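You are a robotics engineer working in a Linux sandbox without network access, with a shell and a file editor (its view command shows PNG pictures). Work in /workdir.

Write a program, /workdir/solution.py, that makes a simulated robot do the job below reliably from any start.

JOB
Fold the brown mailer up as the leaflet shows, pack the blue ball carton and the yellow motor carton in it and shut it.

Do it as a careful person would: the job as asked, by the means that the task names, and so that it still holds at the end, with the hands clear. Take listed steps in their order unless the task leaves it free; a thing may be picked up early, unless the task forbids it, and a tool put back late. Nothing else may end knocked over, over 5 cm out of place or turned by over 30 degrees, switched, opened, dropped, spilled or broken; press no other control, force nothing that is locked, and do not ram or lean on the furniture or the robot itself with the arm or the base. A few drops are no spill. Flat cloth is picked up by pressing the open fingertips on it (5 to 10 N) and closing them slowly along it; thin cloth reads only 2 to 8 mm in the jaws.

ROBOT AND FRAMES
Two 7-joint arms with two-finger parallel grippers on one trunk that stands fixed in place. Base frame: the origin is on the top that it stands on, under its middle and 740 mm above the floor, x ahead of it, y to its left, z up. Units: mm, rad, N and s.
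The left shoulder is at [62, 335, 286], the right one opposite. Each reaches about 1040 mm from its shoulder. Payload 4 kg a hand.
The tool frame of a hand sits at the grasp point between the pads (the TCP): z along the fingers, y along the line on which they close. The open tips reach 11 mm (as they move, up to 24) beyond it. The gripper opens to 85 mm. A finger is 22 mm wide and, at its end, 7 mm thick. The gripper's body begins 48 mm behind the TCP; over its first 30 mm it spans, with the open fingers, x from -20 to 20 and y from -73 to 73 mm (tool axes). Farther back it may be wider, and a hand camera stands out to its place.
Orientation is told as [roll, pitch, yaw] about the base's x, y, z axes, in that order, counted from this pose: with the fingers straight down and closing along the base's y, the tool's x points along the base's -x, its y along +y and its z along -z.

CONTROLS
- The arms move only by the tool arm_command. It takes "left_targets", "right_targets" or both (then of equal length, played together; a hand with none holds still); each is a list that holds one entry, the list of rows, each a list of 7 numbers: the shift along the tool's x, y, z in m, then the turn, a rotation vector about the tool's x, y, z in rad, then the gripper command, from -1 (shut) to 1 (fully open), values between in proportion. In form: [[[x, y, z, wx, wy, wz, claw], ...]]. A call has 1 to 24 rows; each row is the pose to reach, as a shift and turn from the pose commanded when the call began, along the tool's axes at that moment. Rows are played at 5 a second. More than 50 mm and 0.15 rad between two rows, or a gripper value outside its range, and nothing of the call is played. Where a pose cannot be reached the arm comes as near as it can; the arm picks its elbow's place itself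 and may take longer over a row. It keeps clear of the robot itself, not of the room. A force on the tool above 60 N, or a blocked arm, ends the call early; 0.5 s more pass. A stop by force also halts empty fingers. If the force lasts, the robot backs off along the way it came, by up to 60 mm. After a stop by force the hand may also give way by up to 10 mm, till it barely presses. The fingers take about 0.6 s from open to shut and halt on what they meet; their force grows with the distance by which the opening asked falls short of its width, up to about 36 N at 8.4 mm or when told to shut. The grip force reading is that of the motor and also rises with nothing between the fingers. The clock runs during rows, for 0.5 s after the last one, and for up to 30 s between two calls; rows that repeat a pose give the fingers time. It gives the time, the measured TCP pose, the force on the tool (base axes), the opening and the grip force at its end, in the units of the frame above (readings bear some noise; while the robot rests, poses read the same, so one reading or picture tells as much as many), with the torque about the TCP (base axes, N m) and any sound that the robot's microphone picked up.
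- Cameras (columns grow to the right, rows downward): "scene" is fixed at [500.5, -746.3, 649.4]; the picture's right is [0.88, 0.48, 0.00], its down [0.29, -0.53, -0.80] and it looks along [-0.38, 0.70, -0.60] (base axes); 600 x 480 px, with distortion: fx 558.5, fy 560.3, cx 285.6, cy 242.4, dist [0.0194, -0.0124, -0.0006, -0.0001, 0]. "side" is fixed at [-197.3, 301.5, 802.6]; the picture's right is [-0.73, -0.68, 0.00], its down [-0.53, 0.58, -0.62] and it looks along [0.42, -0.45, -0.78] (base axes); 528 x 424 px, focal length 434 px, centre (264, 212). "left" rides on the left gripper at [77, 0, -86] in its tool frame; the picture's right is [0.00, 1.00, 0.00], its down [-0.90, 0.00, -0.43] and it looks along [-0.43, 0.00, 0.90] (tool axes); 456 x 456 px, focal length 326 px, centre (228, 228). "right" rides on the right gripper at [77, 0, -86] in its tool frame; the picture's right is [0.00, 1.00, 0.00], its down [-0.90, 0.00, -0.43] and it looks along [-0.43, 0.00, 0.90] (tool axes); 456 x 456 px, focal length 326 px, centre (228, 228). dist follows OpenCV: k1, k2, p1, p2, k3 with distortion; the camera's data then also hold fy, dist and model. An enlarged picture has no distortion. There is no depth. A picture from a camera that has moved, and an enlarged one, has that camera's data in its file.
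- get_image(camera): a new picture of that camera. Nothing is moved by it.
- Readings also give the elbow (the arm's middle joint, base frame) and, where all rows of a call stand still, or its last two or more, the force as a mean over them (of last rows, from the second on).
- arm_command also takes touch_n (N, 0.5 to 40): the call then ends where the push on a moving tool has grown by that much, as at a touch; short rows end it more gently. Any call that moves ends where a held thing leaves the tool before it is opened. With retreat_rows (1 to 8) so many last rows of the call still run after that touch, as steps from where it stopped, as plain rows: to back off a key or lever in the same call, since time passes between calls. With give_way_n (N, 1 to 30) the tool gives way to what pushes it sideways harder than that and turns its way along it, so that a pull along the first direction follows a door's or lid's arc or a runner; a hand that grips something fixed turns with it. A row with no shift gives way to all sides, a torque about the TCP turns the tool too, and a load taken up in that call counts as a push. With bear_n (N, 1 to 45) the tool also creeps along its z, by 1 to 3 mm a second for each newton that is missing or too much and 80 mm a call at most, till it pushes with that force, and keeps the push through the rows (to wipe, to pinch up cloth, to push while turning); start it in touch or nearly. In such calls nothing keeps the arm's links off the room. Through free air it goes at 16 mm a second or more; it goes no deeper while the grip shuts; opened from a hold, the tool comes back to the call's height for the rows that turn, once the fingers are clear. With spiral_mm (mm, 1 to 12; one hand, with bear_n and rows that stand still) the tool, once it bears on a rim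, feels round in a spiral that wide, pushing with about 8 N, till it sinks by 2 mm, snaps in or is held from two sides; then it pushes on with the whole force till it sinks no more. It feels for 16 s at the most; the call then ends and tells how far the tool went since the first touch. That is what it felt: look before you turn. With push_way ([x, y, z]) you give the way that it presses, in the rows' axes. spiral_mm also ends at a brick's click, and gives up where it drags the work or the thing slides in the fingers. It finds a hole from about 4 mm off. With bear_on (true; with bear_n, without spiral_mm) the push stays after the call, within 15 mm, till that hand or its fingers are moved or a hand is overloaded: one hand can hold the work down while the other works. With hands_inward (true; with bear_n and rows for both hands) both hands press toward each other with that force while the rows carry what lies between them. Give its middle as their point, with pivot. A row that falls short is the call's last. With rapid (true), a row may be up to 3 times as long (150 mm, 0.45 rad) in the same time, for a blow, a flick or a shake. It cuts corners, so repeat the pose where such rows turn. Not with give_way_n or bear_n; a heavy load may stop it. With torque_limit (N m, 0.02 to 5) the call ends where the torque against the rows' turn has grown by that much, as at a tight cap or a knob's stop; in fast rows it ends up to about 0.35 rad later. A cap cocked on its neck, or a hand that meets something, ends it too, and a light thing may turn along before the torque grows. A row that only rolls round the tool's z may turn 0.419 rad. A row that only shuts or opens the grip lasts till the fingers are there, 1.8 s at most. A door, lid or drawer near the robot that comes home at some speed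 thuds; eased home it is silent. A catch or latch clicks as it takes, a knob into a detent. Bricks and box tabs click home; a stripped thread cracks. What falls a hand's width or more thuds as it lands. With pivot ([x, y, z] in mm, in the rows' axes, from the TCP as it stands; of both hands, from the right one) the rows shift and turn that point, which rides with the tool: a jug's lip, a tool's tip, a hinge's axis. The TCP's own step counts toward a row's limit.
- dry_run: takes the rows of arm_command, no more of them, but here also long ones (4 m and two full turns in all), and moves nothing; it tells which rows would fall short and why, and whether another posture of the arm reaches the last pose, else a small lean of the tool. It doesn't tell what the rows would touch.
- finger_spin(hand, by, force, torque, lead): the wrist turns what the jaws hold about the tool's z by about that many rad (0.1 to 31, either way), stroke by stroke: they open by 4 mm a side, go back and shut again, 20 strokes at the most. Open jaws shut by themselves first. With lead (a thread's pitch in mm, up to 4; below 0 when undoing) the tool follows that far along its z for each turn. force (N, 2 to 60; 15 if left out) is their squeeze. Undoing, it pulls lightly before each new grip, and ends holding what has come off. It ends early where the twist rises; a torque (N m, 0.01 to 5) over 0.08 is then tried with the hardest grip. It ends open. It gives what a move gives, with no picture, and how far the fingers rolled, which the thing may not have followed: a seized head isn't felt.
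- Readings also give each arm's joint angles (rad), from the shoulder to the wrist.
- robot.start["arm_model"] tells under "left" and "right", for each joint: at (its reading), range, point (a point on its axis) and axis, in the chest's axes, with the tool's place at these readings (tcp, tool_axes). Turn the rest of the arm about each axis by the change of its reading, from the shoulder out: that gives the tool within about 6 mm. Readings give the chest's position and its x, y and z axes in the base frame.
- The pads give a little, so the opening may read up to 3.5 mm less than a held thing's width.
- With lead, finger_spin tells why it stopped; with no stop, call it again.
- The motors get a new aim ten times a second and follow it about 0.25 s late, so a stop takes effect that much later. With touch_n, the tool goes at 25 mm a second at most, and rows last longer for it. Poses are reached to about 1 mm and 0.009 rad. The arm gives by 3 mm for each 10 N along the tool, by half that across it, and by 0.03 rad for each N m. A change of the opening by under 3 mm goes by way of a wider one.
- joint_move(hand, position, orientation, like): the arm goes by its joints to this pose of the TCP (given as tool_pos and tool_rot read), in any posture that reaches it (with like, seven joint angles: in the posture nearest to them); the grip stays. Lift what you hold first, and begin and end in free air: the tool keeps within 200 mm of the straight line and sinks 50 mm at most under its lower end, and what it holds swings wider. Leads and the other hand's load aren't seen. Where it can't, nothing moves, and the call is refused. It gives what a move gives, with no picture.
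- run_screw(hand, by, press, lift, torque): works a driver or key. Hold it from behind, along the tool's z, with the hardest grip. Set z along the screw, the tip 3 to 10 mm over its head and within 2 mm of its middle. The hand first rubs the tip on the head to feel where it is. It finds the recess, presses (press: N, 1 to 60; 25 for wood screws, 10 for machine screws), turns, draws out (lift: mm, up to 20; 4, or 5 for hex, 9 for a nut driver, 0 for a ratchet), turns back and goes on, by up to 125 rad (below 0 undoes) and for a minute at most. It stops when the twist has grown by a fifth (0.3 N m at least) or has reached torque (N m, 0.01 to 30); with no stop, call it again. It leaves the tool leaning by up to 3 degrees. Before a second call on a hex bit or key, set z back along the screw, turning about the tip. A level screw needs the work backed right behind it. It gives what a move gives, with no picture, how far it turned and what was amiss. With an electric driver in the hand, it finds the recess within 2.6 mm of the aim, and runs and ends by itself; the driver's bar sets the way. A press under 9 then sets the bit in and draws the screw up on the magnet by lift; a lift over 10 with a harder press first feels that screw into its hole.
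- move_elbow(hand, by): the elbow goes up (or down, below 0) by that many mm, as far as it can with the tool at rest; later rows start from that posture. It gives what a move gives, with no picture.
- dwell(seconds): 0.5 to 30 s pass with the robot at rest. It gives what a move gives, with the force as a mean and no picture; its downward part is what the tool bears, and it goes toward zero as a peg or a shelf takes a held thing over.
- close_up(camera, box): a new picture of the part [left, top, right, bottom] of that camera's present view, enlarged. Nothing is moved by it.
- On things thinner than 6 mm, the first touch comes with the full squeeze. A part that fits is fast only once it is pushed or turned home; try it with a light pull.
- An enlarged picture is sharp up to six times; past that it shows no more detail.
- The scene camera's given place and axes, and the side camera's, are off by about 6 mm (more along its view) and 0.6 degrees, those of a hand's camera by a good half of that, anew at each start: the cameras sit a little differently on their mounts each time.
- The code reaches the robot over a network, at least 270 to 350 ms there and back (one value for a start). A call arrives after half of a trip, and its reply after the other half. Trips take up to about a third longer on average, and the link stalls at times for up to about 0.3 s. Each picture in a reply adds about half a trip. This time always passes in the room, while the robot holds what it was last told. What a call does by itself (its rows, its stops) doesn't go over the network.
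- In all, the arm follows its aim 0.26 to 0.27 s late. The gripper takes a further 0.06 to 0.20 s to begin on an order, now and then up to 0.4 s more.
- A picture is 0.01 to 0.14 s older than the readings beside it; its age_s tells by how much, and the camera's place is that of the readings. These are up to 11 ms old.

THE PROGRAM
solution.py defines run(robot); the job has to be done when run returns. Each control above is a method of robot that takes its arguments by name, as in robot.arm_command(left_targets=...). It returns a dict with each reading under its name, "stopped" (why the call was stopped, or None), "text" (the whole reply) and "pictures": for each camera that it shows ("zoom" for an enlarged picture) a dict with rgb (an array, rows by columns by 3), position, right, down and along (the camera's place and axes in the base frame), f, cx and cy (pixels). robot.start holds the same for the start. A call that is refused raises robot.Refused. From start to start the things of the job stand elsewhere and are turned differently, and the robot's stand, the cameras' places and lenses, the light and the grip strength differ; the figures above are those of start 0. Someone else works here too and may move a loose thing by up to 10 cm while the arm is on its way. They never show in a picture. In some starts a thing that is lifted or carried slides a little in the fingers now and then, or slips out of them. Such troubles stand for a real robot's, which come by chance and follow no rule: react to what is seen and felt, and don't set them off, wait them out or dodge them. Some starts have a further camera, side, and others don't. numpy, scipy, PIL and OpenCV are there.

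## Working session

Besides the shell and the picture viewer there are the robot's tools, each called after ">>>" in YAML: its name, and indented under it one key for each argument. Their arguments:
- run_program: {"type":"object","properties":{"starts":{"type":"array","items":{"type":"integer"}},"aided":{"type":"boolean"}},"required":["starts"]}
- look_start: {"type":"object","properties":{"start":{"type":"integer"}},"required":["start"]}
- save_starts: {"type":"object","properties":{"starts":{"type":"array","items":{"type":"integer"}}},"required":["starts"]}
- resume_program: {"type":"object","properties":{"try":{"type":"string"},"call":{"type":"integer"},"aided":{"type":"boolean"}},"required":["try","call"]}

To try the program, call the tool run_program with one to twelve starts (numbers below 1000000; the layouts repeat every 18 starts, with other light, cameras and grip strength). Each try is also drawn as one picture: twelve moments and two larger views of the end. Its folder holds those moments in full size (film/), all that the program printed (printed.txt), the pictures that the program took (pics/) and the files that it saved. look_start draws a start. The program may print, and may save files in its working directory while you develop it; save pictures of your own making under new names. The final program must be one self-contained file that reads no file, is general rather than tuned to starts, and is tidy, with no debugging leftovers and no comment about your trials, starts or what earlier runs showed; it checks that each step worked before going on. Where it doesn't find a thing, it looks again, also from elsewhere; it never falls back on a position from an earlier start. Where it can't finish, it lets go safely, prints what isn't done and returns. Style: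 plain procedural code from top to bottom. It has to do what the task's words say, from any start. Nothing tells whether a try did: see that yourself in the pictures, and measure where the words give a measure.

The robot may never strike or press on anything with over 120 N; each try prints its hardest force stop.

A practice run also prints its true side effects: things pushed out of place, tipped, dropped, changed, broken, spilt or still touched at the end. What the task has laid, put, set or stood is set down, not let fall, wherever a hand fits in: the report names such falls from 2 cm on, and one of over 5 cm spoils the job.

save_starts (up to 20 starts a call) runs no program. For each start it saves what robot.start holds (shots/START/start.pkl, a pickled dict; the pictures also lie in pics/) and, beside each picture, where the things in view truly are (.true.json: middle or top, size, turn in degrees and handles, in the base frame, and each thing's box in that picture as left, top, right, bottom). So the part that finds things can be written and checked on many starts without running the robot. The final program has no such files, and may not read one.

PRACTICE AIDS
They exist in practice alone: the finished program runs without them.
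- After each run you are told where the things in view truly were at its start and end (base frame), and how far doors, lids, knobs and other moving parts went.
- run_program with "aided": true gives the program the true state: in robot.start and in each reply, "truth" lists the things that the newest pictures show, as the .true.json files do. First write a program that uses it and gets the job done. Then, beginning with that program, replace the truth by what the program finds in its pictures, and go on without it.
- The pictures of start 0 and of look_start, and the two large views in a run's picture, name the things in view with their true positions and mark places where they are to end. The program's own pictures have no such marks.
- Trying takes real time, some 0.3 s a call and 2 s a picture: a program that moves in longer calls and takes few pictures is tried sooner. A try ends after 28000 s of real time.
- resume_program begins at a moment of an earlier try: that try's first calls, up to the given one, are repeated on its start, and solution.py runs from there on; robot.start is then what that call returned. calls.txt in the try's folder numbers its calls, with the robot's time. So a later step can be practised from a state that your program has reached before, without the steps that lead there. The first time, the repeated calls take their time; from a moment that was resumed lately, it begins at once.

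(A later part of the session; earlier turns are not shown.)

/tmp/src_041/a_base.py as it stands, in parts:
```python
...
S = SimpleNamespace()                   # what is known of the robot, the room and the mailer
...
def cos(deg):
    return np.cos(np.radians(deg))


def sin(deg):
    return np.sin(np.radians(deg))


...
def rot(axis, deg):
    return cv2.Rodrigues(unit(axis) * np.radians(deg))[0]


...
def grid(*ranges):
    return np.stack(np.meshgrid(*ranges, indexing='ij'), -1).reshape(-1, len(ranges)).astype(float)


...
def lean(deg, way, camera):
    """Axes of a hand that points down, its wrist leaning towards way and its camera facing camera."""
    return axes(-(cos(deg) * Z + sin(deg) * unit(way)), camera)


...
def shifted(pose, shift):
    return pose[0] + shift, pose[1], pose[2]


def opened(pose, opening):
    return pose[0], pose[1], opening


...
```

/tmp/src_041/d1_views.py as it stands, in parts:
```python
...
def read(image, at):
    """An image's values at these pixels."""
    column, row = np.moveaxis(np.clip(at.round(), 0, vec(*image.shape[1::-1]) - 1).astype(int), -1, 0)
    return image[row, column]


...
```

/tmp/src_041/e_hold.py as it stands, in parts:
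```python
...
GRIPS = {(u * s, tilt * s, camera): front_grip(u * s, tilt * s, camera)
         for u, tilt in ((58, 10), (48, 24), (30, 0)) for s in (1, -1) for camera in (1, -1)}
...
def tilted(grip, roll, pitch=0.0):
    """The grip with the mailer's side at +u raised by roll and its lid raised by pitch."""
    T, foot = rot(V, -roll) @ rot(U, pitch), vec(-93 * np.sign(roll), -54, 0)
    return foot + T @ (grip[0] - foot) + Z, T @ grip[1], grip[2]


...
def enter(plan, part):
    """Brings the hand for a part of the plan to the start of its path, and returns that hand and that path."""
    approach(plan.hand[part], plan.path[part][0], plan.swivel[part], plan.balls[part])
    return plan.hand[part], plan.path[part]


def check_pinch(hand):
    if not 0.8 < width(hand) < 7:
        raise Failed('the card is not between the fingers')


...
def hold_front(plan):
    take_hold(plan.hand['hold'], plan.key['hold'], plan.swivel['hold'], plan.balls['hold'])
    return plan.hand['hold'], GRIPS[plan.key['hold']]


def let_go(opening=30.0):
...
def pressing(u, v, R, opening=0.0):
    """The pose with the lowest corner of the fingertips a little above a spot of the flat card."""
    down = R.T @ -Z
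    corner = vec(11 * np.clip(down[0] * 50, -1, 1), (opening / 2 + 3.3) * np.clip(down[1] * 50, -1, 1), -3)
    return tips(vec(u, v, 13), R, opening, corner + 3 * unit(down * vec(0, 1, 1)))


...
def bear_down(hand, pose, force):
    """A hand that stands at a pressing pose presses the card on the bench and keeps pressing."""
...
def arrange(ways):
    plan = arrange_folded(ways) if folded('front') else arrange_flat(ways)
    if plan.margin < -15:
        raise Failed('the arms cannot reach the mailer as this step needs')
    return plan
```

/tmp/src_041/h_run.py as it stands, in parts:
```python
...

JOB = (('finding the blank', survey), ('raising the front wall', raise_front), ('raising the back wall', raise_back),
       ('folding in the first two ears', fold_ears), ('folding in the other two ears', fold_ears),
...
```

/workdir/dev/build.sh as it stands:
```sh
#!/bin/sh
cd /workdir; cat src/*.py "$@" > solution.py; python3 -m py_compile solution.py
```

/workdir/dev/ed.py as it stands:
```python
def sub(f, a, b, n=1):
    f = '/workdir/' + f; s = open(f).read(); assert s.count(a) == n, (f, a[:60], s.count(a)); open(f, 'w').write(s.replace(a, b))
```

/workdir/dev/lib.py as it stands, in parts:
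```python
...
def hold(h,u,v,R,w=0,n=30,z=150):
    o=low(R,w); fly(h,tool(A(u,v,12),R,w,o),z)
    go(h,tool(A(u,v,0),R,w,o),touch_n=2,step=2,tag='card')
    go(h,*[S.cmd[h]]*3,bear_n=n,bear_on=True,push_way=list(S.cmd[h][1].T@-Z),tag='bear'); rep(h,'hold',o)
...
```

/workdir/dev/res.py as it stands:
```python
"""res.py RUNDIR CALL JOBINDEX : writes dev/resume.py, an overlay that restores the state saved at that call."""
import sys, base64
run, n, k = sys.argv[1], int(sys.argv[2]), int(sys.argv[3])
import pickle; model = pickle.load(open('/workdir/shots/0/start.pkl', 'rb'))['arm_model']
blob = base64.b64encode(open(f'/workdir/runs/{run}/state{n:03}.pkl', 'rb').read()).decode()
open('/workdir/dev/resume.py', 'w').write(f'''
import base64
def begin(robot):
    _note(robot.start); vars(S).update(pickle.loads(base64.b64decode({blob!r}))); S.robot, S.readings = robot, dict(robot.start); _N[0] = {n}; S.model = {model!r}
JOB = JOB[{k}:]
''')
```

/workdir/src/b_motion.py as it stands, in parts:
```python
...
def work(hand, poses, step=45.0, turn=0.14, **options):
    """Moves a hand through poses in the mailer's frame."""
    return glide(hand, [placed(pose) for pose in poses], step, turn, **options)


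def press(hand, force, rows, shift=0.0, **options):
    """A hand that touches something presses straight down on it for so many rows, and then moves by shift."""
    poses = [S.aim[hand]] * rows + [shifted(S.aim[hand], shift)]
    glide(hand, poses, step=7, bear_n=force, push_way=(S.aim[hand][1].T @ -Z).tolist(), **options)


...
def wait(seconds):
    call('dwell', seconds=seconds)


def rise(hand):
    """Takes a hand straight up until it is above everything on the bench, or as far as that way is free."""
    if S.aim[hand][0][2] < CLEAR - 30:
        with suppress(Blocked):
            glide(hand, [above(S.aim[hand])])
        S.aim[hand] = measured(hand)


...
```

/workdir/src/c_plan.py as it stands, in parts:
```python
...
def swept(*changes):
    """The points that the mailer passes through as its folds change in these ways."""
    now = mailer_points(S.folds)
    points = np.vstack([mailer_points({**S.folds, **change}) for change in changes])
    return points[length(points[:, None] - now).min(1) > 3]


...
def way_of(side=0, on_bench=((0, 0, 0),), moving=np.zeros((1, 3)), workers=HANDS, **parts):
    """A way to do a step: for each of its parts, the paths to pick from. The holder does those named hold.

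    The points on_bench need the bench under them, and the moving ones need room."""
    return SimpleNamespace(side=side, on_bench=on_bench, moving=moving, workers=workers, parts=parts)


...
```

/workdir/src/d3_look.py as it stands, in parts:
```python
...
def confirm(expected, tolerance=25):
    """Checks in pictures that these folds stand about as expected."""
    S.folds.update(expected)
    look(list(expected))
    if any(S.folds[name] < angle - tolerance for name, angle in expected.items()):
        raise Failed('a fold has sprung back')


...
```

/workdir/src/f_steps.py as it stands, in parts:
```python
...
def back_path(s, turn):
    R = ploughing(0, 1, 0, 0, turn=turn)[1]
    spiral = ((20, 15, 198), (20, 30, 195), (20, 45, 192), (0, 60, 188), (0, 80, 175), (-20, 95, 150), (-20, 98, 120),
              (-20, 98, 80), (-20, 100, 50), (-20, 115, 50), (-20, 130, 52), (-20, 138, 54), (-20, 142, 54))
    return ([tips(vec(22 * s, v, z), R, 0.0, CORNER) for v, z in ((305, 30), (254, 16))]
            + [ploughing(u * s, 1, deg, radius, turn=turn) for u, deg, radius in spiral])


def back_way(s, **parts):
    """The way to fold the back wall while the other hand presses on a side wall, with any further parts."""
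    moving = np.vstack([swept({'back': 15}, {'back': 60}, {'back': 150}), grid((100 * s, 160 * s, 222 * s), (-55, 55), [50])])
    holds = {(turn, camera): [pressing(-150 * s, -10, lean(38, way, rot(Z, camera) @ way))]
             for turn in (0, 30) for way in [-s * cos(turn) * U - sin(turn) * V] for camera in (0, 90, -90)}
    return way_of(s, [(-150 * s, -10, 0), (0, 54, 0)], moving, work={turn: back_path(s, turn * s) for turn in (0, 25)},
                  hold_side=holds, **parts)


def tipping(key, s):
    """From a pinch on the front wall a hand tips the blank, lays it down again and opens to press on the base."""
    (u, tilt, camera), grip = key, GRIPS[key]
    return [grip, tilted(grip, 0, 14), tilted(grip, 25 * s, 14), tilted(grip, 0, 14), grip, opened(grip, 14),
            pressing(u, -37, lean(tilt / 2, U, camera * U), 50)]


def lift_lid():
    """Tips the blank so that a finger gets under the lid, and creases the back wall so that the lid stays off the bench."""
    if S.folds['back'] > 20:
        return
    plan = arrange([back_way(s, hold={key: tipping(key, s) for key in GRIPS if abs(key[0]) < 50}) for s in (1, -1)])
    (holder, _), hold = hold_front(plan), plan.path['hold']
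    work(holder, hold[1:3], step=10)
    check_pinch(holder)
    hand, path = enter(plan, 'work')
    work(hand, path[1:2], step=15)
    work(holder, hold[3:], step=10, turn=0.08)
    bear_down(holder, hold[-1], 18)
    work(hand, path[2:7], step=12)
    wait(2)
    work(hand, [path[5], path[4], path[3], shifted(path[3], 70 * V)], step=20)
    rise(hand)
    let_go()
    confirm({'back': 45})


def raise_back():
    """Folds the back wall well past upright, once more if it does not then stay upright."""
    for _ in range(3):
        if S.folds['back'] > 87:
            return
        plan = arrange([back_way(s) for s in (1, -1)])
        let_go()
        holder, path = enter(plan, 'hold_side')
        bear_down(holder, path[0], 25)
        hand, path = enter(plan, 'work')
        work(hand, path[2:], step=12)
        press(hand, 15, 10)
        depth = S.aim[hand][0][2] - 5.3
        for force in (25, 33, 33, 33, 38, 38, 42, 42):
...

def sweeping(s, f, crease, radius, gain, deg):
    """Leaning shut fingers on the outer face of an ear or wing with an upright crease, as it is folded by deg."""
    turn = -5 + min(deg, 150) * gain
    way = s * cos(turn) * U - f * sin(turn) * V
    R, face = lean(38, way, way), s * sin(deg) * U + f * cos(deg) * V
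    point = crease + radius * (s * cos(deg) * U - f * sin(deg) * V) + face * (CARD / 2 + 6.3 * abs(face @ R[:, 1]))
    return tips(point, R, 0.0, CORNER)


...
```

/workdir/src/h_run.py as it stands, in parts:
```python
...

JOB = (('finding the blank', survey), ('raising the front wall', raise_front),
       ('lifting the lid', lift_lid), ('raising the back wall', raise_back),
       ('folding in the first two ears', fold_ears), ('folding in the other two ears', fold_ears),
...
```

```bash
cd /workdir && sh dev/sec.sh 042_start62 70 120 170 "choose|detour|swing_to" | head -48; sh dev/sec.sh 042_start55 70 95 170 "choose|detour|swing_to" | grep lift_lid | head -16
```

```text
#70 slide>lead l tip[-15 -40 29] w2.9 front=90 @288,-287,130 tilt1
#71 move_ slide>lead l tip[-15 -40 28] w2.9 ['left hand out of reach, approached as far as the arm can: row 1']
#72 slide>lead l tip[-74 -56 28] w2.9 @318,-348,145
 look005 ['sc', 'si'] 190/193 doubt 1.4 0.1s [1.8 -1.4 -0.1] {}
#75 lift_lid l tip[61 -58 51] F[-3.3 1.4 9.4] w3.1 front=76 +o=3 +t=11 @307,-345,143 tilt14
#77 enter>approach r tip[-24 311 23] w0.1 +t=10 @308,-344,144 tilt14
#78 lift_lid r tip[-26 264 10] F[-1.9 4.6 0.7] w0.1 @309,-340,144 tilt13
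#79 lift_lid l tip[37 -36 16] w50.8 front=94 back=3 lid=3 @319,-345,142 tilt4
#80 bear_down>touch_card l tip[38 -36 7] w50.8 front=95 back=5 lid=4 tilt2 TOUCH7
#81 bear_down>press l tip[36 -33 4] F[5.8 -4. 16.7] w51.6 front=96 back=7 lid=6 @319,-346,142
#82 lift_lid r tip[-3 104 165] w0.1 back=70 lid=9 flap=2
#83 lift_lid r tip[-3 94 167] w0.1 back=74
#84 dwell lift_lid>wait
#85 lift_lid r tip[-22 301 90] w0.1 back=36
#86 lift_lid>rise r tip[-23 301 282] w0.1
#87 lift_lid>let_go l tip[37 -34 19] w50.2 front=82 back=33 @311,-351,144 tilt1 stopped in row 3 (left hand): the held thing left the tool; the commanded pose is now the
#88 lift_lid>let_go l tip[37 -34 52] w50.2
#89 let_go>rise l tip[36 -34 277] w50.2
 look006 ['sc', 'si', 'le', 'ri'] 471/478 doubt 0.4 0.3s [0.7 -0.2 -0. ] {}
== lift_lid rt=346
 look007 ['sc', 'si', 'le', 'ri'] 460/470 doubt 0.4 0.4s [0.5 -0.6 0. ] {}
#99 enter>approach l tip[142 -6 20] w0.0
#100 bear_down>touch_card l tip[142 -6 10] w0.0 TOUCH7
#101 bear_down>press l tip[141 -5 9] F[6.6 -6.4 25. ] w0.0 @311,-352,144
#103 enter>approach r tip[-26 312 23] w0.1
#104 raise_back r tip[-4 125 162] w0.1 back=67 lid=5
#105 raise_back r tip[14 21 31] F[-0.8 5.9 5.9] w0.1 back=138 +be=-4 -be=-3 @314,-350,145
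#106 raise_back>press r tip[15 20 29] F[-0.9 1.2 14. ] w0.1 back=142 +be=-12 -be=-12
#107 raise_back>press r tip[15 19 26] F[-2.2 1.8 24.6] w0.1 back=146 +be=-21 -be=-21
#108 raise_back>press r tip[15 18 24] F[-3.8 0.3 31.6] w0.1 back=150 +be=-30 -be=-30 @314,-350,146
#109 raise_back>press r tip[15 18 23] F[-4.4 -0.9 31.5] w0.1 front=79 back=152 +be=-42 -be=-42
#110 dwell raise_back>wait front=70 back=157 lid=-4 +be=-60 -be=-60
#111 raise_back r tip[17 145 36] w0.1 front=68 back=93 +be=-28 -be=-28
#112 raise_back>rise r tip[17 142 273] w0.1
#113 raise_back>let_go l tip[140 -5 44] w0.0 back=92 @314,-349,145
#114 let_go>rise l tip[139 -3 267] w0.0
 look008 ['sc', 'si', 'le', 'ri'] 394/400 doubt 0.5 0.6s [0.9 -0.3 0.4] {}
== raise_back rt=438
 look009 ['sc', 'si', 'le', 'ri'] 427/441 doubt 0.5 0.1s [1.1 -0.1 0.6] {}
#75 lift_lid l tip[47 -61 53] F[-1.1 -0. 2.9] w3.2 front=76 +o=3 +t=8 +i=4 @322,-247,154 tilt14
#78 lift_lid r tip[-26 263 10] F[-1.2 3. -0.2] w0.1 front=77 +t=7 @322,-245,154 tilt14
#79 lift_lid l tip[30 -37 12] w49.8 front=92 back=3 lid=3 @331,-251,151 tilt5
#82 lift_lid r tip[-3 105 165] w0.1 back=71 lid=11
#83 lift_lid r tip[-3 94 167] w0.1 back=74 lid=10
#84 dwell lift_lid>wait back=75 @330,-251,151
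#85 lift_lid r tip[-23 302 90] w0.1 back=36 @330,-252,151
#86 lift_lid>rise r tip[-21 303 280] w0.1
#87 lift_lid>let_go l tip[29 -36 9] w49.2 front=85 back=32 @329,-253,152 tilt3 stopped in row 3 (left hand): the held thing left the tool; the commanded pose is now the
#88 lift_lid>let_go l tip[31 -33 48] w50.6 front=81 back=33 @327,-256,153 tilt14
```

```bash
cd /workdir && cat > /tmp/e6.py <<'E'
import sys; sys.path.insert(0, '/workdir/dev')
from ed import sub
F, D, H = 'src/f_steps.py', 'src/d3_look.py', 'src/h_run.py'
s = open(F).read(); a = s.index('def back_way('); b = s.index('def sweeping(')
open(F, 'w').write(s[:a] + '''def tipping(key, s):
    """From a pinch on the front wall a hand tips the blank, lays it down again and opens to press on the base."""
    (u, tilt, camera), grip = key, GRIPS[key]
    return [grip, tilted(grip, 0, 14), tilted(grip, 25 * s, 14), tilted(grip, 0, 14), grip, opened(grip, 14),
            pressing(u, -37, lean(tilt / 2, U, camera * U), 50)]


def back_way(s):
    """The way to fold the back wall while the other hand presses on a side wall, after tipping the blank if need be."""
    moving = np.vstack([swept({'back': 15}, {'back': 60}, {'back': 150}), grid((100 * s, 160 * s, 222 * s), (-55, 55), [50])])
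    holds = {(turn, camera): [pressing(-150 * s, -10, lean(38, way, rot(Z, camera) @ way))]
             for turn in (0, 30) for way in [-s * cos(turn) * U - sin(turn) * V] for camera in (0, 90, -90)}
    way = way_of(s, [(-150 * s, -10, 0), (0, 54, 0)], moving, work={turn: back_path(s, turn * s) for turn in (0, 25)},
                 hold_side=holds)
    if S.folds['back'] < 20:
        way.parts['hold'] = {key: tipping(key, s) for key in GRIPS if abs(key[0]) < 50}
    return way


def lift_lid(plan):
    """Gets a finger under the lid and creases the back wall. The finger stays, or the lid's weight would tip the blank over."""
    (holder, _), hold = hold_front(plan), plan.path['hold']
    work(holder, hold[1:3], step=10)
    check_pinch(holder)
    hand, path = enter(plan, 'work')
    work(hand, path[1:2], step=15)
    work(holder, hold[3:], step=10, turn=0.08)
    bear_down(holder, hold[-1], 18)
    work(hand, path[2:9], step=12)
    wait(3)
    work(hand, path[7:3:-1] + [shifted(path[4], -12 * Z)], step=20)
    let_go(80)
    S.holder = hand
    confirm({'back': 48})


def raise_back():
    """Folds the back wall well past upright, once more if it does not then stay upright."""
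    for _ in range(3):
        if S.folds['back'] > 87:
            return
        plan = arrange([back_way(s) for s in (1, -1)])
        if 'hold' in plan.path:
            lift_lid(plan)
        else:
            let_go()
        holder, path = enter(plan, 'hold_side')
        bear_down(holder, path[0], 25)
        hand, path = (plan.hand['work'], plan.path['work']) if 'hold' in plan.path else enter(plan, 'work')
        work(hand, path[4:], step=12)
        press(hand, 15, 10)
        depth = S.aim[hand][0][2] - 5.3
        for force in (25, 33, 33, 33, 38, 38, 42, 42):
            if S.aim[hand][0][2] > depth:
                press(hand, force, 7)
        wait(2)
        work(hand, path[:9:-1] + [shifted(path[10], 90 * V)], step=12)
        rise(hand)
        let_go()
        S.folds.update({('back ear', 1): -25, ('back ear', -1): -25})
        confirm({'back': 88, 'front': 70})


''' + s[b:])
sub(H, "raise_front),\n       ('lifting the lid', lift_lid), ('raising", "raise_front), ('raising")
E
python3 /tmp/e6.py; grep -m1 -B8 -A3 "arm_c raise_front [lr] " runs/042_start63/log.txt | sed -E 's/ q\[[^]]*\]//; s/ +/ /g' | cut -c1-200;  for r in runs/042_start*; do echo $(basename $r) $(grep "arm_c raise_front [lr] " $r/log.txt | head -2 | sed -E 's/^#[0-9]+ \S+ arm_c raise_front //; s/ w[0-9.]+ q\[[^]]*\]//; s/@.*//; s/ +/ /g') ; done | cut -c1-200; sh dev/sec.sh 042_start55 351 372 200 "choose|detour" | sed -E 's/front=.*-i=[0-9]+//'
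```

```text
#51 140/116 joint park>travel>swing_to l tip[496 147 316] F[ 0.3 -0.2 -0.4] w0.2 @160,147,51 
#52 145/121 joint enter>approach>swing_to r tip[ 7 37 290] F[0.4 0.6 0.2] w85.0 @160,147,51 
 look004 ['sc', 'si', 'ri'] 298/308 doubt 0.6 0.1s [1.1 1.6 0.1] {}
#56 152/125 arm_c raise_front>enter>approach r tip[ 8 35 16] F[0.1 0.1 0.9] w80.2 @160,147,51 
#57 154/128 arm_c raise_front>bear_down>touch_card r tip[ 6 36 8] F[ 0.3 -0.5 0.6] w80.5 @160,147,51 stopped in row 7 (right hand): the force on the tool changed by as much as was asked; the 
#58 157/130 arm_c raise_front>bear_down>press r tip[ 8 37 7] F[-4.2 -4.2 30.9] w85.7 @160,147,51 
#59 167/135 joint enter>approach>swing_to l tip[ 29 -135 277] F[-0.5 -0.2 0.9] w0.2 @160,148,51 
#60 172/137 arm_c raise_front>enter>approach l tip[ 27 -135 8] F[0. 0.3 0.2] w0.2 @160,148,51 
#61 184/144 arm_c raise_front l tip[ 30 -109 25] F[-0.1 -0.5 0.7] w0.2 @158,151,52 
#62 191/148 arm_c raise_front l tip[ 30 -85 52] F[-0.4 1.2 0.1] w0.2 @158,151,52 
#63 199/154 arm_c raise_front l tip[ 31 -112 8] F[-0.2 1. -0.4] w0.2 @158,151,52 
#64 206/158 arm_c raise_front l tip[ 30 -23 24] F[ 0.3 0.5 -0.2] w0.2 @158,151,52 
042_start55 r tip[ 31 -118 27] F[ -0.7 -12.3 0.6] front=26 r tip[ 31 -89 56] F[-1.7 -6.4 6.4] front=65
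042_start58 r tip[ 31 -118 27] F[ -2.3 -12.1 2.3] front=26 r tip[ 30 -89 56] F[-1.8 -7.1 8.3] front=66
042_start60 r tip[ 31 -118 27] F[ -2. -18.7 4.7] front=28 r tip[ 31 -88 55] F[-1.3 -8.1 8.2] front=68
042_start61 l tip[ 31 -118 27] F[ 2.6 -10.6 -0.4] front=28 l tip[ 30 -89 55] F[ 1.6 -4.5 2.7] front=67
042_start62 r tip[ 30 -118 28] F[ -2.9 -11.1 0.6] front=29 r tip[ 30 -88 55] F[-1.4 -4.8 4.9] front=68
042_start63 l tip[ 30 -109 25] F[-0.1 -0.5 0.7] l tip[ 30 -85 52] F[-0.4 1.2 0.1]
042_start65 r tip[ -33 -118 27] F[ 0.9 -8.4 0.6] front=27 r tip[-33 -89 55] F[-1. -5. 3.3] front=66
042_start66 r tip[ 31 -118 26] F[ -2.3 -11.2 0.2] front=26 r tip[ 31 -90 55] F[-3.2 -8.3 7.1] front=64
042_start67 r tip[ 32 -116 28] F[ -1.6 -16.2 3.9] front=29 r tip[ 32 -85 56] F[-0.1 -6. 6.4] front=69
042_start69 r tip[ -31 -118 27] F[ 4.6 -12.6 1. ] front=28 r tip[-32 -90 55] F[ 2.6 -5.9 4.9] front=67
042_start70 r tip[ 30 -118 28] F[ -1.5 -13.5 1.5] front=28 r tip[ 30 -88 57] F[-1.8 -7. 7.5] front=67
042_start71 r tip[ 30 -119 27] F[ -1.2 -12. 1.5] front=26 r tip[ 31 -91 56] F[-2. -7.6 6.2] front=65
#353 joint go_and_see>swing_to l tip[580 -77 321] w0.0  @321,-383,98
 search yellow look040 3 [195. 300. 119.5] 20/20 doubt 3.8 ([197.0, 299.0, 14.0], 119.0, 0)
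#355 joint travel>swing_to l tip[777 -141 316] w0.0
#356 travel>rise r tip[-27 6 284] w51.0
#357 joint travel>swing_to r tip[696 28 282] w51.0
#358 pick_up>travel r tip[696 28 149] w56.2
#360 move_carton>pick_up r tip[695 25 50] w56.2
#361 move_carton>pick_up r tip[696 25 28] w56.2 TOUCH8
!! back_off Failed('the fingers came down on something beside the yellow carton')
#362 back_off>back_off r tip[674 19 72] w56.2
#363 back_off>rise r tip[674 18 283] w56.2
 look041 ['sc', 'si'] 175/193 doubt 1.5 0.6s [-0.3 0.6 -0.1] {}
#366 joint go_and_see>swing_to r tip[488 84 273] w56.2
#367 joint go_and_see>swing_to r tip[216 106 271] w56.2
 look042 ['sc', 'si', 'ri'] 268/288 doubt 0.6 0.9s [1.2 0.4 0.2] {}
 search yellow look043 3 [227.6 308.4 113.6] 70/70 doubt 3.6 ([228.0, 305.0, 14.0], 116.0, 0)
#372 joint travel>swing_to l tip[672 -330 460] w0.0
```

```bash
cd /workdir && python3 dev/res.py 042_start58 61 2 && sed -i 's/JOB = JOB\[2:\]/JOB = JOB[2:3]/' dev/resume.py && sh dev/build.sh dev/aid.py dev/resume.py
```

```text
(no output)
```

>>> resume_program:
  try: "runs/042_start58"
  call: 61
  aided: true

```text
start 58: the program ran to its end; ended at 266 s after 54 calls; force stops 0; side effects: none; picture: runs/043_start58/film.png
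truly, at the start (base frame, mm): brown mailer middle [223.0, -61.0, 2.0], turned 72.0 degrees; blue ball carton middle [403.0, 282.0, 13.0], turned -122.0 degrees; brown mailer inside top [220.0, -60.0, 3.0], turned 72.0 degrees; yellow motor carton middle [471.0, 247.0, 14.0], turned -112.0 degrees; order tray middle [437.0, 265.0, 5.0], turned -117.0 degrees; brown mailer right front ear middle [337.0, 21.0, 2.0], turned to -0.0 degrees (shut 90.0, open 0.0); brown mailer front wall middle [303.0, -87.0, 2.0], turned to -0.0 degrees (shut 90.0, open 0.0); brown mailer right inner wall middle [282.0, 120.0, 2.0], turned to -0.0 degrees (shut 90.0, open 0.0); brown mailer right outer wall middle [261.0, 57.0, 2.0], turned to 0.0 degrees (shut 90.0, open 0.0); brown mailer right wall top middle [272.0, 89.0, 2.0], turned to -0.0 degrees (shut 90.0, open 0.0); brown mailer left front ear middle [268.0, -195.0, 2.0], turned to -0.0 degrees (shut 90.0, open 0.0); brown mailer right back ear middle [179.0, 72.0, 2.0], turned to 0.0 degrees (shut 90.0, open 0.0); brown mailer back wall middle [143.0, -36.0, 2.0], turned to -0.0 degrees (shut 90.0, open 0.0); brown mailer left outer wall middle [185.0, -180.0, 2.0], turned to 0.0 degrees (shut 90.0, open 0.0); brown mailer left wall top middle [175.0, -212.0, 2.0], turned to -0.0 degrees (shut 90.0, open 0.0); brown mailer left back ear middle [109.0, -144.0, 2.0], turned to 0.0 degrees (shut 90.0, open 0.0)
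truly, at the end (base frame, mm): brown mailer middle [249.0, -69.0, 2.0], turned -154.0 degrees; blue ball carton middle [403.0, 282.0, 13.0], turned -122.0 degrees; brown mailer inside top [250.0, -72.0, 3.0], turned -154.0 degrees; yellow motor carton middle [471.0, 247.0, 14.0], turned -112.0 degrees; brown mailer tuck flap middle [264.0, -100.0, 193.0], turned to 1.1 degrees (shut 90.0, open 0.0); brown mailer lid middle [267.0, -107.0, 114.0], turned to -0.1 degrees (shut 90.0, open 0.0); brown mailer left lid wing middle [361.0, -61.0, 115.0], turned to 0.1 degrees (shut 90.0, open 0.0); brown mailer right lid wing middle [174.0, -153.0, 115.0], turned to 0.1 degrees (shut 90.0, open 0.0); brown mailer left front ear middle [321.0, 41.0, 28.0], turned to -0.9 degrees (shut 90.0, open 0.0); brown mailer back wall middle [271.0, -115.0, 32.0], turned to 95.7 degrees (shut 90.0, open 0.0); brown mailer left inner wall middle [420.0, 15.0, 3.0], turned to 1.1 degrees (shut 90.0, open 0.0); brown mailer left back ear middle [375.0, -79.0, 32.0], turned to -35.6 degrees (shut 90.0, open 0.0); brown mailer left wall top middle [390.0, 1.0, 2.0], turned to 1.2 degrees (shut 90.0, open 0.0); brown mailer right back ear middle [179.0, -175.0, 32.0], turned to -35.6 degrees (shut 90.0, open 0.0); order tray middle [437.0, 265.0, 5.0], turned -117.0 degrees; brown mailer left outer wall middle [360.0, -14.0, 2.0], turned to -0.0 degrees (shut 90.0, open 0.0)
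truly, parts that move: brown mailer right front ear turns from 90 (shut) to 0 (open) degrees: -0 at the start, -11.1 to -0 on the way, -0.8 at the end; brown mailer front wall turns from 90 (shut) to 0 (open) degrees: -0 at the start, -0 to 140.2 on the way, 64.6 at the end; brown mailer right inner wall turns from 90 (shut) to 0 (open) degrees: -0 at the start, -0 to -0 on the way, -0 at the end; brown mailer right outer wall turns from 90 (shut) to 0 (open) degrees: 0 at the start, 0 to 0.1 on the way, 0 at the end; brown mailer right wall top turns from 90 (shut) to 0 (open) degrees: -0 at the start, -0 to 0.1 on the way, 0.1 at the end; brown mailer left front ear turns from 90 (shut) to 0 (open) degrees: -0 at the start, -11.1 to -0 on the way, -0.9 at the end; brown mailer right back ear turns from 90 (shut) to 0 (open) degrees: 0 at the start, -70.7 to 0.1 on the way, -35.6 at the end; brown mailer back wall turns from 90 (shut) to 0 (open) degrees: -0 at the start, -0.8 to 160.2 on the way, 95.7 at the end
#113 t256 raise_back; The mailer is folded, packed and shut.
```

```bash
cd /workdir && sh dev/sec.sh 043_start58 78 113 170 "choose|detour|swing_to" | head -34; sh dev/build.sh dev/aid.py
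```

```text
#78 enter>approach r tip[21 311 24] w0.0 front=77 -o=3 -t=7 @262,-61,-151 tilt11
#79 raise_back>lift_lid r tip[20 261 8] F[1.3 4.2 -0.1] w0.0 front=78 @261,-59,-151 tilt11
#80 raise_back>lift_lid l tip[-37 -38 15] w50.8 front=88 back=3 lid=3 @246,-68,-152 tilt4
#81 bear_down>touch_card l tip[-37 -37 8] w50.8 front=89 back=4 lid=4 @247,-68,-152 tilt3 TOUCH6
#82 bear_down>press l tip[-37 -32 3] F[3.1 2.9 16.4] w49.0 front=95 back=6 lid=5 @246,-67,-153
#83 raise_back>lift_lid r tip[-1 100 166] w0.0 back=72 lid=9 flap=2 @246,-67,-152
#84 raise_back>lift_lid r tip[-20 45 113] w0.0 back=96 lid=6 @246,-66,-152
#85 dwell raise_back>lift_lid>wait
#86 raise_back>lift_lid r tip[19 198 115] w0.0 back=49
#87 let_go>set_grip l tip[-39 -37 3] F[-0.7 -1.2 3.8] w81.4 front=81 back=47 @249,-69,-153
#88 lift_lid>let_go l tip[-37 -37 51] w80.4
#89 let_go>rise l tip[-40 -33 280] w80.4
 look003 ['sc', 'si', 'le', 'ri'] 373/384 doubt 0.5 0.4s [0.5 -1.2 -0.3] {}
#95 enter>approach l tip[-138 -13 19] w0.0
#96 bear_down>touch_card l tip[-140 -11 10] w0.0 @249,-70,-153 TOUCH8
#97 bear_down>press l tip[-140 -11 9] F[0.8 -6.4 24.8] w0.0
#98 raise_back r tip[-21 50 82] w0.0 back=98 lid=4
#99 raise_back r tip[-22 23 29] F[0.6 6.2 5.2] w0.0 back=139 +be=-3 -be=-4 @249,-69,-154
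#100 raise_back>press r tip[-22 21 27] F[0.5 3.3 13.8] w0.0 back=143 +be=-14 -be=-14
#101 raise_back>press r tip[-22 20 25] F[-0.6 2.6 24.1] w0.0 back=146 +be=-21 -be=-21
#102 raise_back>press r tip[-22 20 24] F[-1.5 2. 30.5] w0.0 back=149 +be=-30 -be=-30
#103 raise_back>press r tip[-21 19 23] F[-1.3 1.4 32.4] w0.0 front=80 back=152 +be=-40 -be=-40
#104 raise_back>press r tip[-22 18 20] F[-0.3 0.5 30.2] w0.0 front=70 back=157 lid=-3 +be=-58 -be=-58
#105 dwell raise_back>wait front=63 back=160 lid=-5 +be=-71 -be=-71
#106 raise_back r tip[-20 149 35] w0.0 front=65 back=96 +be=-36 -be=-36
#107 raise_back>rise r tip[-19 145 271] w0.0
#108 raise_back>let_go l tip[-141 -12 48] w0.0
#109 let_go>rise l tip[-141 -12 269] w0.0
 look004 ['sc', 'si', 'le', 'ri'] 447/461 doubt 0.4 0.8s [-0.3 -0.5 0.1] {}
== raise_back rt=282
!! back_off None
```

>>> run_program:
  starts: [83,85,76,78,72,74,75,77,82,86,87,81]
  aided: true

```text
start 83: the program ran to its end; ended at 251 s after 88 calls; force stops 0; side effects: none; picture: runs/044_start83/film.png
truly, at the start (base frame, mm): brown mailer middle [38.0, -157.0, 2.0], turned -93.0 degrees; blue ball carton middle [132.0, -586.0, 13.0], turned -108.0 degrees; brown mailer inside top [42.0, -157.0, 3.0], turned -93.0 degrees; yellow motor carton middle [206.0, -604.0, 14.0], turned -99.0 degrees; mailer leaflet middle [422.0, -35.0, 133.0], turned -74.0 degrees; order tray middle [169.0, -595.0, 5.0], turned -103.0 degrees; brown mailer tuck flap middle [285.0, -170.0, 2.0], turned to -0.0 degrees (shut 90.0, open 0.0); brown mailer left lid wing middle [211.0, -62.0, 2.0], turned to 0.0 degrees (shut 90.0, open 0.0); brown mailer right inner wall middle [28.0, -348.0, 2.0], turned to -0.0 degrees (shut 90.0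, open 0.0)
truly, at the end (base frame, mm): brown mailer middle [-31.0, -181.0, 2.0], turned -92.0 degrees; blue ball carton middle [132.0, -586.0, 13.0], turned -108.0 degrees; brown mailer inside top [-27.0, -182.0, 3.0], turned -92.0 degrees; yellow motor carton middle [206.0, -604.0, 14.0], turned -99.0 degrees; mailer leaflet middle [422.0, -35.0, 133.0], turned -74.0 degrees
truly, parts that move: brown mailer tuck flap turns from 90 (shut) to 0 (open) degrees: -0 at the start, -0 to -0 on the way, -0 at the end; brown mailer left lid wing turns from 90 (shut) to 0 (open) degrees: 0 at the start, 0 to 0 on the way, 0 at the end; brown mailer right inner wall turns from 90 (shut) to 0 (open) degrees: -0 at the start, -0 to -0 on the way, -0 at the end; brown mailer left back ear turns from 90 (shut) to 0 (open) degrees: 0 at the start, 0 to 0.1 on the way, 0.1 at the end; brown mailer lid turns from 90 (shut) to 0 (open) degrees: -0 at the start, -0 to -0 on the way, -0 at the end; brown mailer back wall turns from 90 (shut) to 0 (open) degrees: -0 at the start, -0 to -0 on the way, 0 at the end; brown mailer left outer wall turns from 90 (shut) to 0 (open) degrees: 0 at the start, 0 to 0 on the way, 0 at the end; brown mailer left wall top turns from 90 (shut) to 0 (open) degrees: -0 at the start, -0 to -0 on the way, -0 at the end
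#35 t66 survey; #73 t169 raise_front; Trying again, since the arms cannot reach the mailer as this step needs.
Trying again, since the arms cannot reach the mailer as this step needs.
Trying again, since the arms cannot reach the mailer as this step needs.
Trying again, since the arms cannot reach the mailer as this step needs.
Stopped, since the arms cannot reach the mailer as this step needs. Not done: raising the back wall, folding in the first two ears, folding in the other two ears, locking the first side wall, locking the other side wall, packing the blue carton, packing the yellow carton, folding the first wing, folding the other wing, shutting the lid.

start 85: the program ran to its end; ended at 1016 s after 478 calls; force stops 0; side effects: none; picture: runs/044_start85/film.png
truly, at the start (base frame, mm): brown mailer middle [167.0, -169.0, 2.0], turned 42.0 degrees; blue ball carton middle [429.0, 180.0, 13.0], turned 121.0 degrees; brown mailer inside top [164.0, -166.0, 3.0], turned 42.0 degrees; yellow motor carton middle [367.0, 135.0, 14.0], turned 130.0 degrees; order tray middle [398.0, 158.0, 5.0], turned 126.0 degrees; brown mailer right inner wall middle [308.0, -40.0, 2.0], turned to -0.0 degrees (shut 90.0, open 0.0); brown mailer right wall top middle [283.0, -63.0, 2.0], turned to -0.0 degrees (shut 90.0, open 0.0); brown mailer right outer wall middle [258.0, -86.0, 2.0], turned to 0.0 degrees (shut 90.0, open 0.0); brown mailer right back ear middle [195.0, -31.0, 2.0], turned to 0.0 degrees (shut 90.0, open 0.0); brown mailer right front ear middle [307.0, -154.0, 2.0], turned to -0.0 degrees (shut 90.0, open 0.0); brown mailer right lid wing middle [131.0, 25.0, 2.0], turned to 0.0 degrees (shut 90.0, open 0.0); brown mailer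 front wall middle [223.0, -231.0, 2.0], turned to -0.0 degrees (shut 90.0, open 0.0)
truly, at the end (base frame, mm): brown mailer middle [251.0, -86.0, 2.0], turned -73.0 degrees; brown mailer right wall top middle [278.0, -172.0, 63.0], turned to 87.8 degrees (shut 90.0, open 0.0); brown mailer left wall top middle [225.0, 0.0, 63.0], turned to 88.3 degrees (shut 90.0, open 0.0); order tray middle [398.0, 158.0, 5.0], turned 126.0 degrees; brown mailer right lid wing middle [275.0, -162.0, 38.0], turned to 97.3 degrees (shut 90.0, open 0.0); brown mailer right outer wall middle [279.0, -176.0, 32.0], turned to 89.5 degrees (shut 90.0, open 0.0); brown mailer right inner wall middle [276.0, -169.0, 33.0], turned to 91.5 degrees (shut 90.0, open 0.0); brown mailer left outer wall middle [224.0, 3.0, 32.0], turned to 89.5 degrees (shut 90.0, open 0.0); brown mailer left lid wing middle [229.0, -10.0, 38.0], turned to 96.5 degrees (shut 90.0, open 0.0); brown mailer left inner wall middle [226.0, -4.0, 33.0], turned to 91.0 degrees (shut 90.0, open 0.0); brown mailer lid middle [252.0, -86.0, 60.0], turned to 91.3 degrees (shut 90.0, open 0.0); brown mailer back wall middle [302.0, -71.0, 32.0], turned to 91.3 degrees (shut 90.0, open 0.0); brown mailer tuck flap middle [202.0, -101.0, 31.0], turned to 88.3 degrees (shut 90.0, open 0.0); brown mailer front wall middle [199.0, -102.0, 32.0], turned to 89.1 degrees (shut 90.0, open 0.0)
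truly, parts that move: brown mailer right inner wall turns from 90 (shut) to 0 (open) degrees: -0 at the start, -0 to 109.4 on the way, 91.5 at the end; brown mailer right wall top turns from 90 (shut) to 0 (open) degrees: -0 at the start, -0 to 98.9 on the way, 87.8 at the end; brown mailer right outer wall turns from 90 (shut) to 0 (open) degrees: 0 at the start, 0 to 90.4 on the way, 89.5 at the end; brown mailer right back ear turns from 90 (shut) to 0 (open) degrees: 0 at the start, -71.1 to 151 on the way, 89.5 at the end; brown mailer right front ear turns from 90 (shut) to 0 (open) degrees: -0 at the start, -9.4 to 143.9 on the way, 89.5 at the end; brown mailer right lid wing turns from 90 (shut) to 0 (open) degrees: 0 at the start, 0 to 166.1 on the way, 97.3 at the end; brown mailer front wall turns from 90 (shut) to 0 (open) degrees: -0 at the start, -0 to 139.4 on the way, 89.1 at the end; brown mailer back wall turns from 90 (shut) to 0 (open) degrees: -0 at the start, -0.6 to 160.3 on the way, 91.3 at the end
#36 t66 survey; #71 t156 raise_front; #129 t300 raise_back; #156 t360 fold_ears; #193 t425 fold_ears; #228 t506 roll_side; #269 t601 roll_side; #305 t671 pack; #332 t724 pack; #370 t802 fold_wing; #412 t884 fold_wing; #476 t1007 shut_lid; The mailer is folded, packed and shut.

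start 76: the program ran to its end; ended at 993 s after 450 calls; force stops 0; side effects: none; picture: runs/044_start76/film.png
truly, at the start (base frame, mm): brown mailer middle [223.0, -62.0, 2.0], turned 72.0 degrees; blue ball carton middle [403.0, 282.0, 13.0], turned -122.0 degrees; brown mailer inside top [219.0, -60.0, 3.0], turned 72.0 degrees; yellow motor carton middle [471.0, 247.0, 14.0], turned -112.0 degrees; order tray middle [437.0, 264.0, 5.0], turned -117.0 degrees; brown mailer front wall middle [303.0, -87.0, 2.0], turned to -0.0 degrees (shut 90.0, open 0.0); brown mailer right front ear middle [337.0, 21.0, 2.0], turned to -0.0 degrees (shut 90.0, open 0.0); brown mailer left front ear middle [268.0, -195.0, 2.0], turned to -0.0 degrees (shut 90.0, open 0.0); brown mailer right outer wall middle [261.0, 57.0, 2.0], turned to 0.0 degrees (shut 90.0, open 0.0); brown mailer right wall top middle [272.0, 89.0, 2.0], turned to -0.0 degrees (shut 90.0, open 0.0); brown mailer left outer wall middle [185.0, -180.0, 2.0], turned to 0.0 degrees (shut 90.0, open 0.0); brown mailer right inner wall middle [282.0, 120.0, 2.0], turned to -0.0 degrees (shut 90.0, open 0.0); brown mailer left wall top middle [175.0, -212.0, 2.0], turned to -0.0 degrees (shut 90.0, open 0.0); brown mailer back wall middle [143.0, -36.0, 2.0], turned to -0.0 degrees (shut 90.0, open 0.0); brown mailer left inner wall middle [165.0, -243.0, 2.0], turned to -0.0 degrees (shut 90.0, open 0.0); brown mailer right back ear middle [179.0, 72.0, 2.0], turned to 0.0 degrees (shut 90.0, open 0.0)
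truly, at the end (base frame, mm): brown mailer middle [315.0, -20.0, 2.0], turned 175.0 degrees; order tray middle [437.0, 264.0, 5.0], turned -117.0 degrees; brown mailer back wall middle [310.0, -73.0, 32.0], turned to 91.3 degrees (shut 90.0, open 0.0); brown mailer left wall top middle [404.0, -29.0, 63.0], turned to 87.8 degrees (shut 90.0, open 0.0); brown mailer lid middle [315.0, -20.0, 60.0], turned to 91.3 degrees (shut 90.0, open 0.0); brown mailer left lid wing middle [393.0, -28.0, 38.0], turned to 97.8 degrees (shut 90.0, open 0.0); brown mailer front wall middle [320.0, 34.0, 32.0], turned to 89.1 degrees (shut 90.0, open 0.0); brown mailer tuck flap middle [319.0, 31.0, 31.0], turned to 88.3 degrees (shut 90.0, open 0.0); brown mailer left inner wall middle [401.0, -28.0, 33.0], turned to 91.6 degrees (shut 90.0, open 0.0); brown mailer left outer wall middle [408.0, -29.0, 32.0], turned to 89.5 degrees (shut 90.0, open 0.0); brown mailer right wall top middle [225.0, -12.0, 63.0], turned to 87.4 degrees (shut 90.0, open 0.0); brown mailer right inner wall middle [229.0, -12.0, 33.0], turned to 91.9 degrees (shut 90.0, open 0.0); brown mailer right outer wall middle [222.0, -11.0, 32.0], turned to 89.5 degrees (shut 90.0, open 0.0)
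truly, parts that move: brown mailer front wall turns from 90 (shut) to 0 (open) degrees: -0 at the start, -0 to 140.6 on the way, 89.1 at the end; brown mailer right front ear turns from 90 (shut) to 0 (open) degrees: -0 at the start, -11.9 to 140.2 on the way, 89.5 at the end; brown mailer left front ear turns from 90 (shut) to 0 (open) degrees: -0 at the start, -11.9 to 149 on the way, 89.5 at the end; brown mailer right outer wall turns from 90 (shut) to 0 (open) degrees: 0 at the start, 0 to 90.4 on the way, 89.5 at the end; brown mailer right wall top turns from 90 (shut) to 0 (open) degrees: -0 at the start, -0 to 98.9 on the way, 87.4 at the end; brown mailer left outer wall turns from 90 (shut) to 0 (open) degrees: 0 at the start, -0.2 to 90.4 on the way, 89.5 at the end; brown mailer right inner wall turns from 90 (shut) to 0 (open) degrees: -0 at the start, -0 to 109.7 on the way, 91.9 at the end; brown mailer left wall top turns from 90 (shut) to 0 (open) degrees: -0 at the start, -0 to 98 on the way, 87.8 at the end
#37 t78 survey; #62 t148 raise_front; #114 t271 raise_back; #145 t344 fold_ears; #183 t428 fold_ears; #216 t498 roll_side; #259 t600 roll_side; #290 t655 pack; #318 t708 pack; #343 t766 fold_wing; #387 t862 fold_wing; #448 t984 shut_lid; The mailer is folded, packed and shut.

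start 78: the program ran to its end; ended at 1042 s after 459 calls; force stops 0; side effects: none; picture: runs/044_start78/film.png
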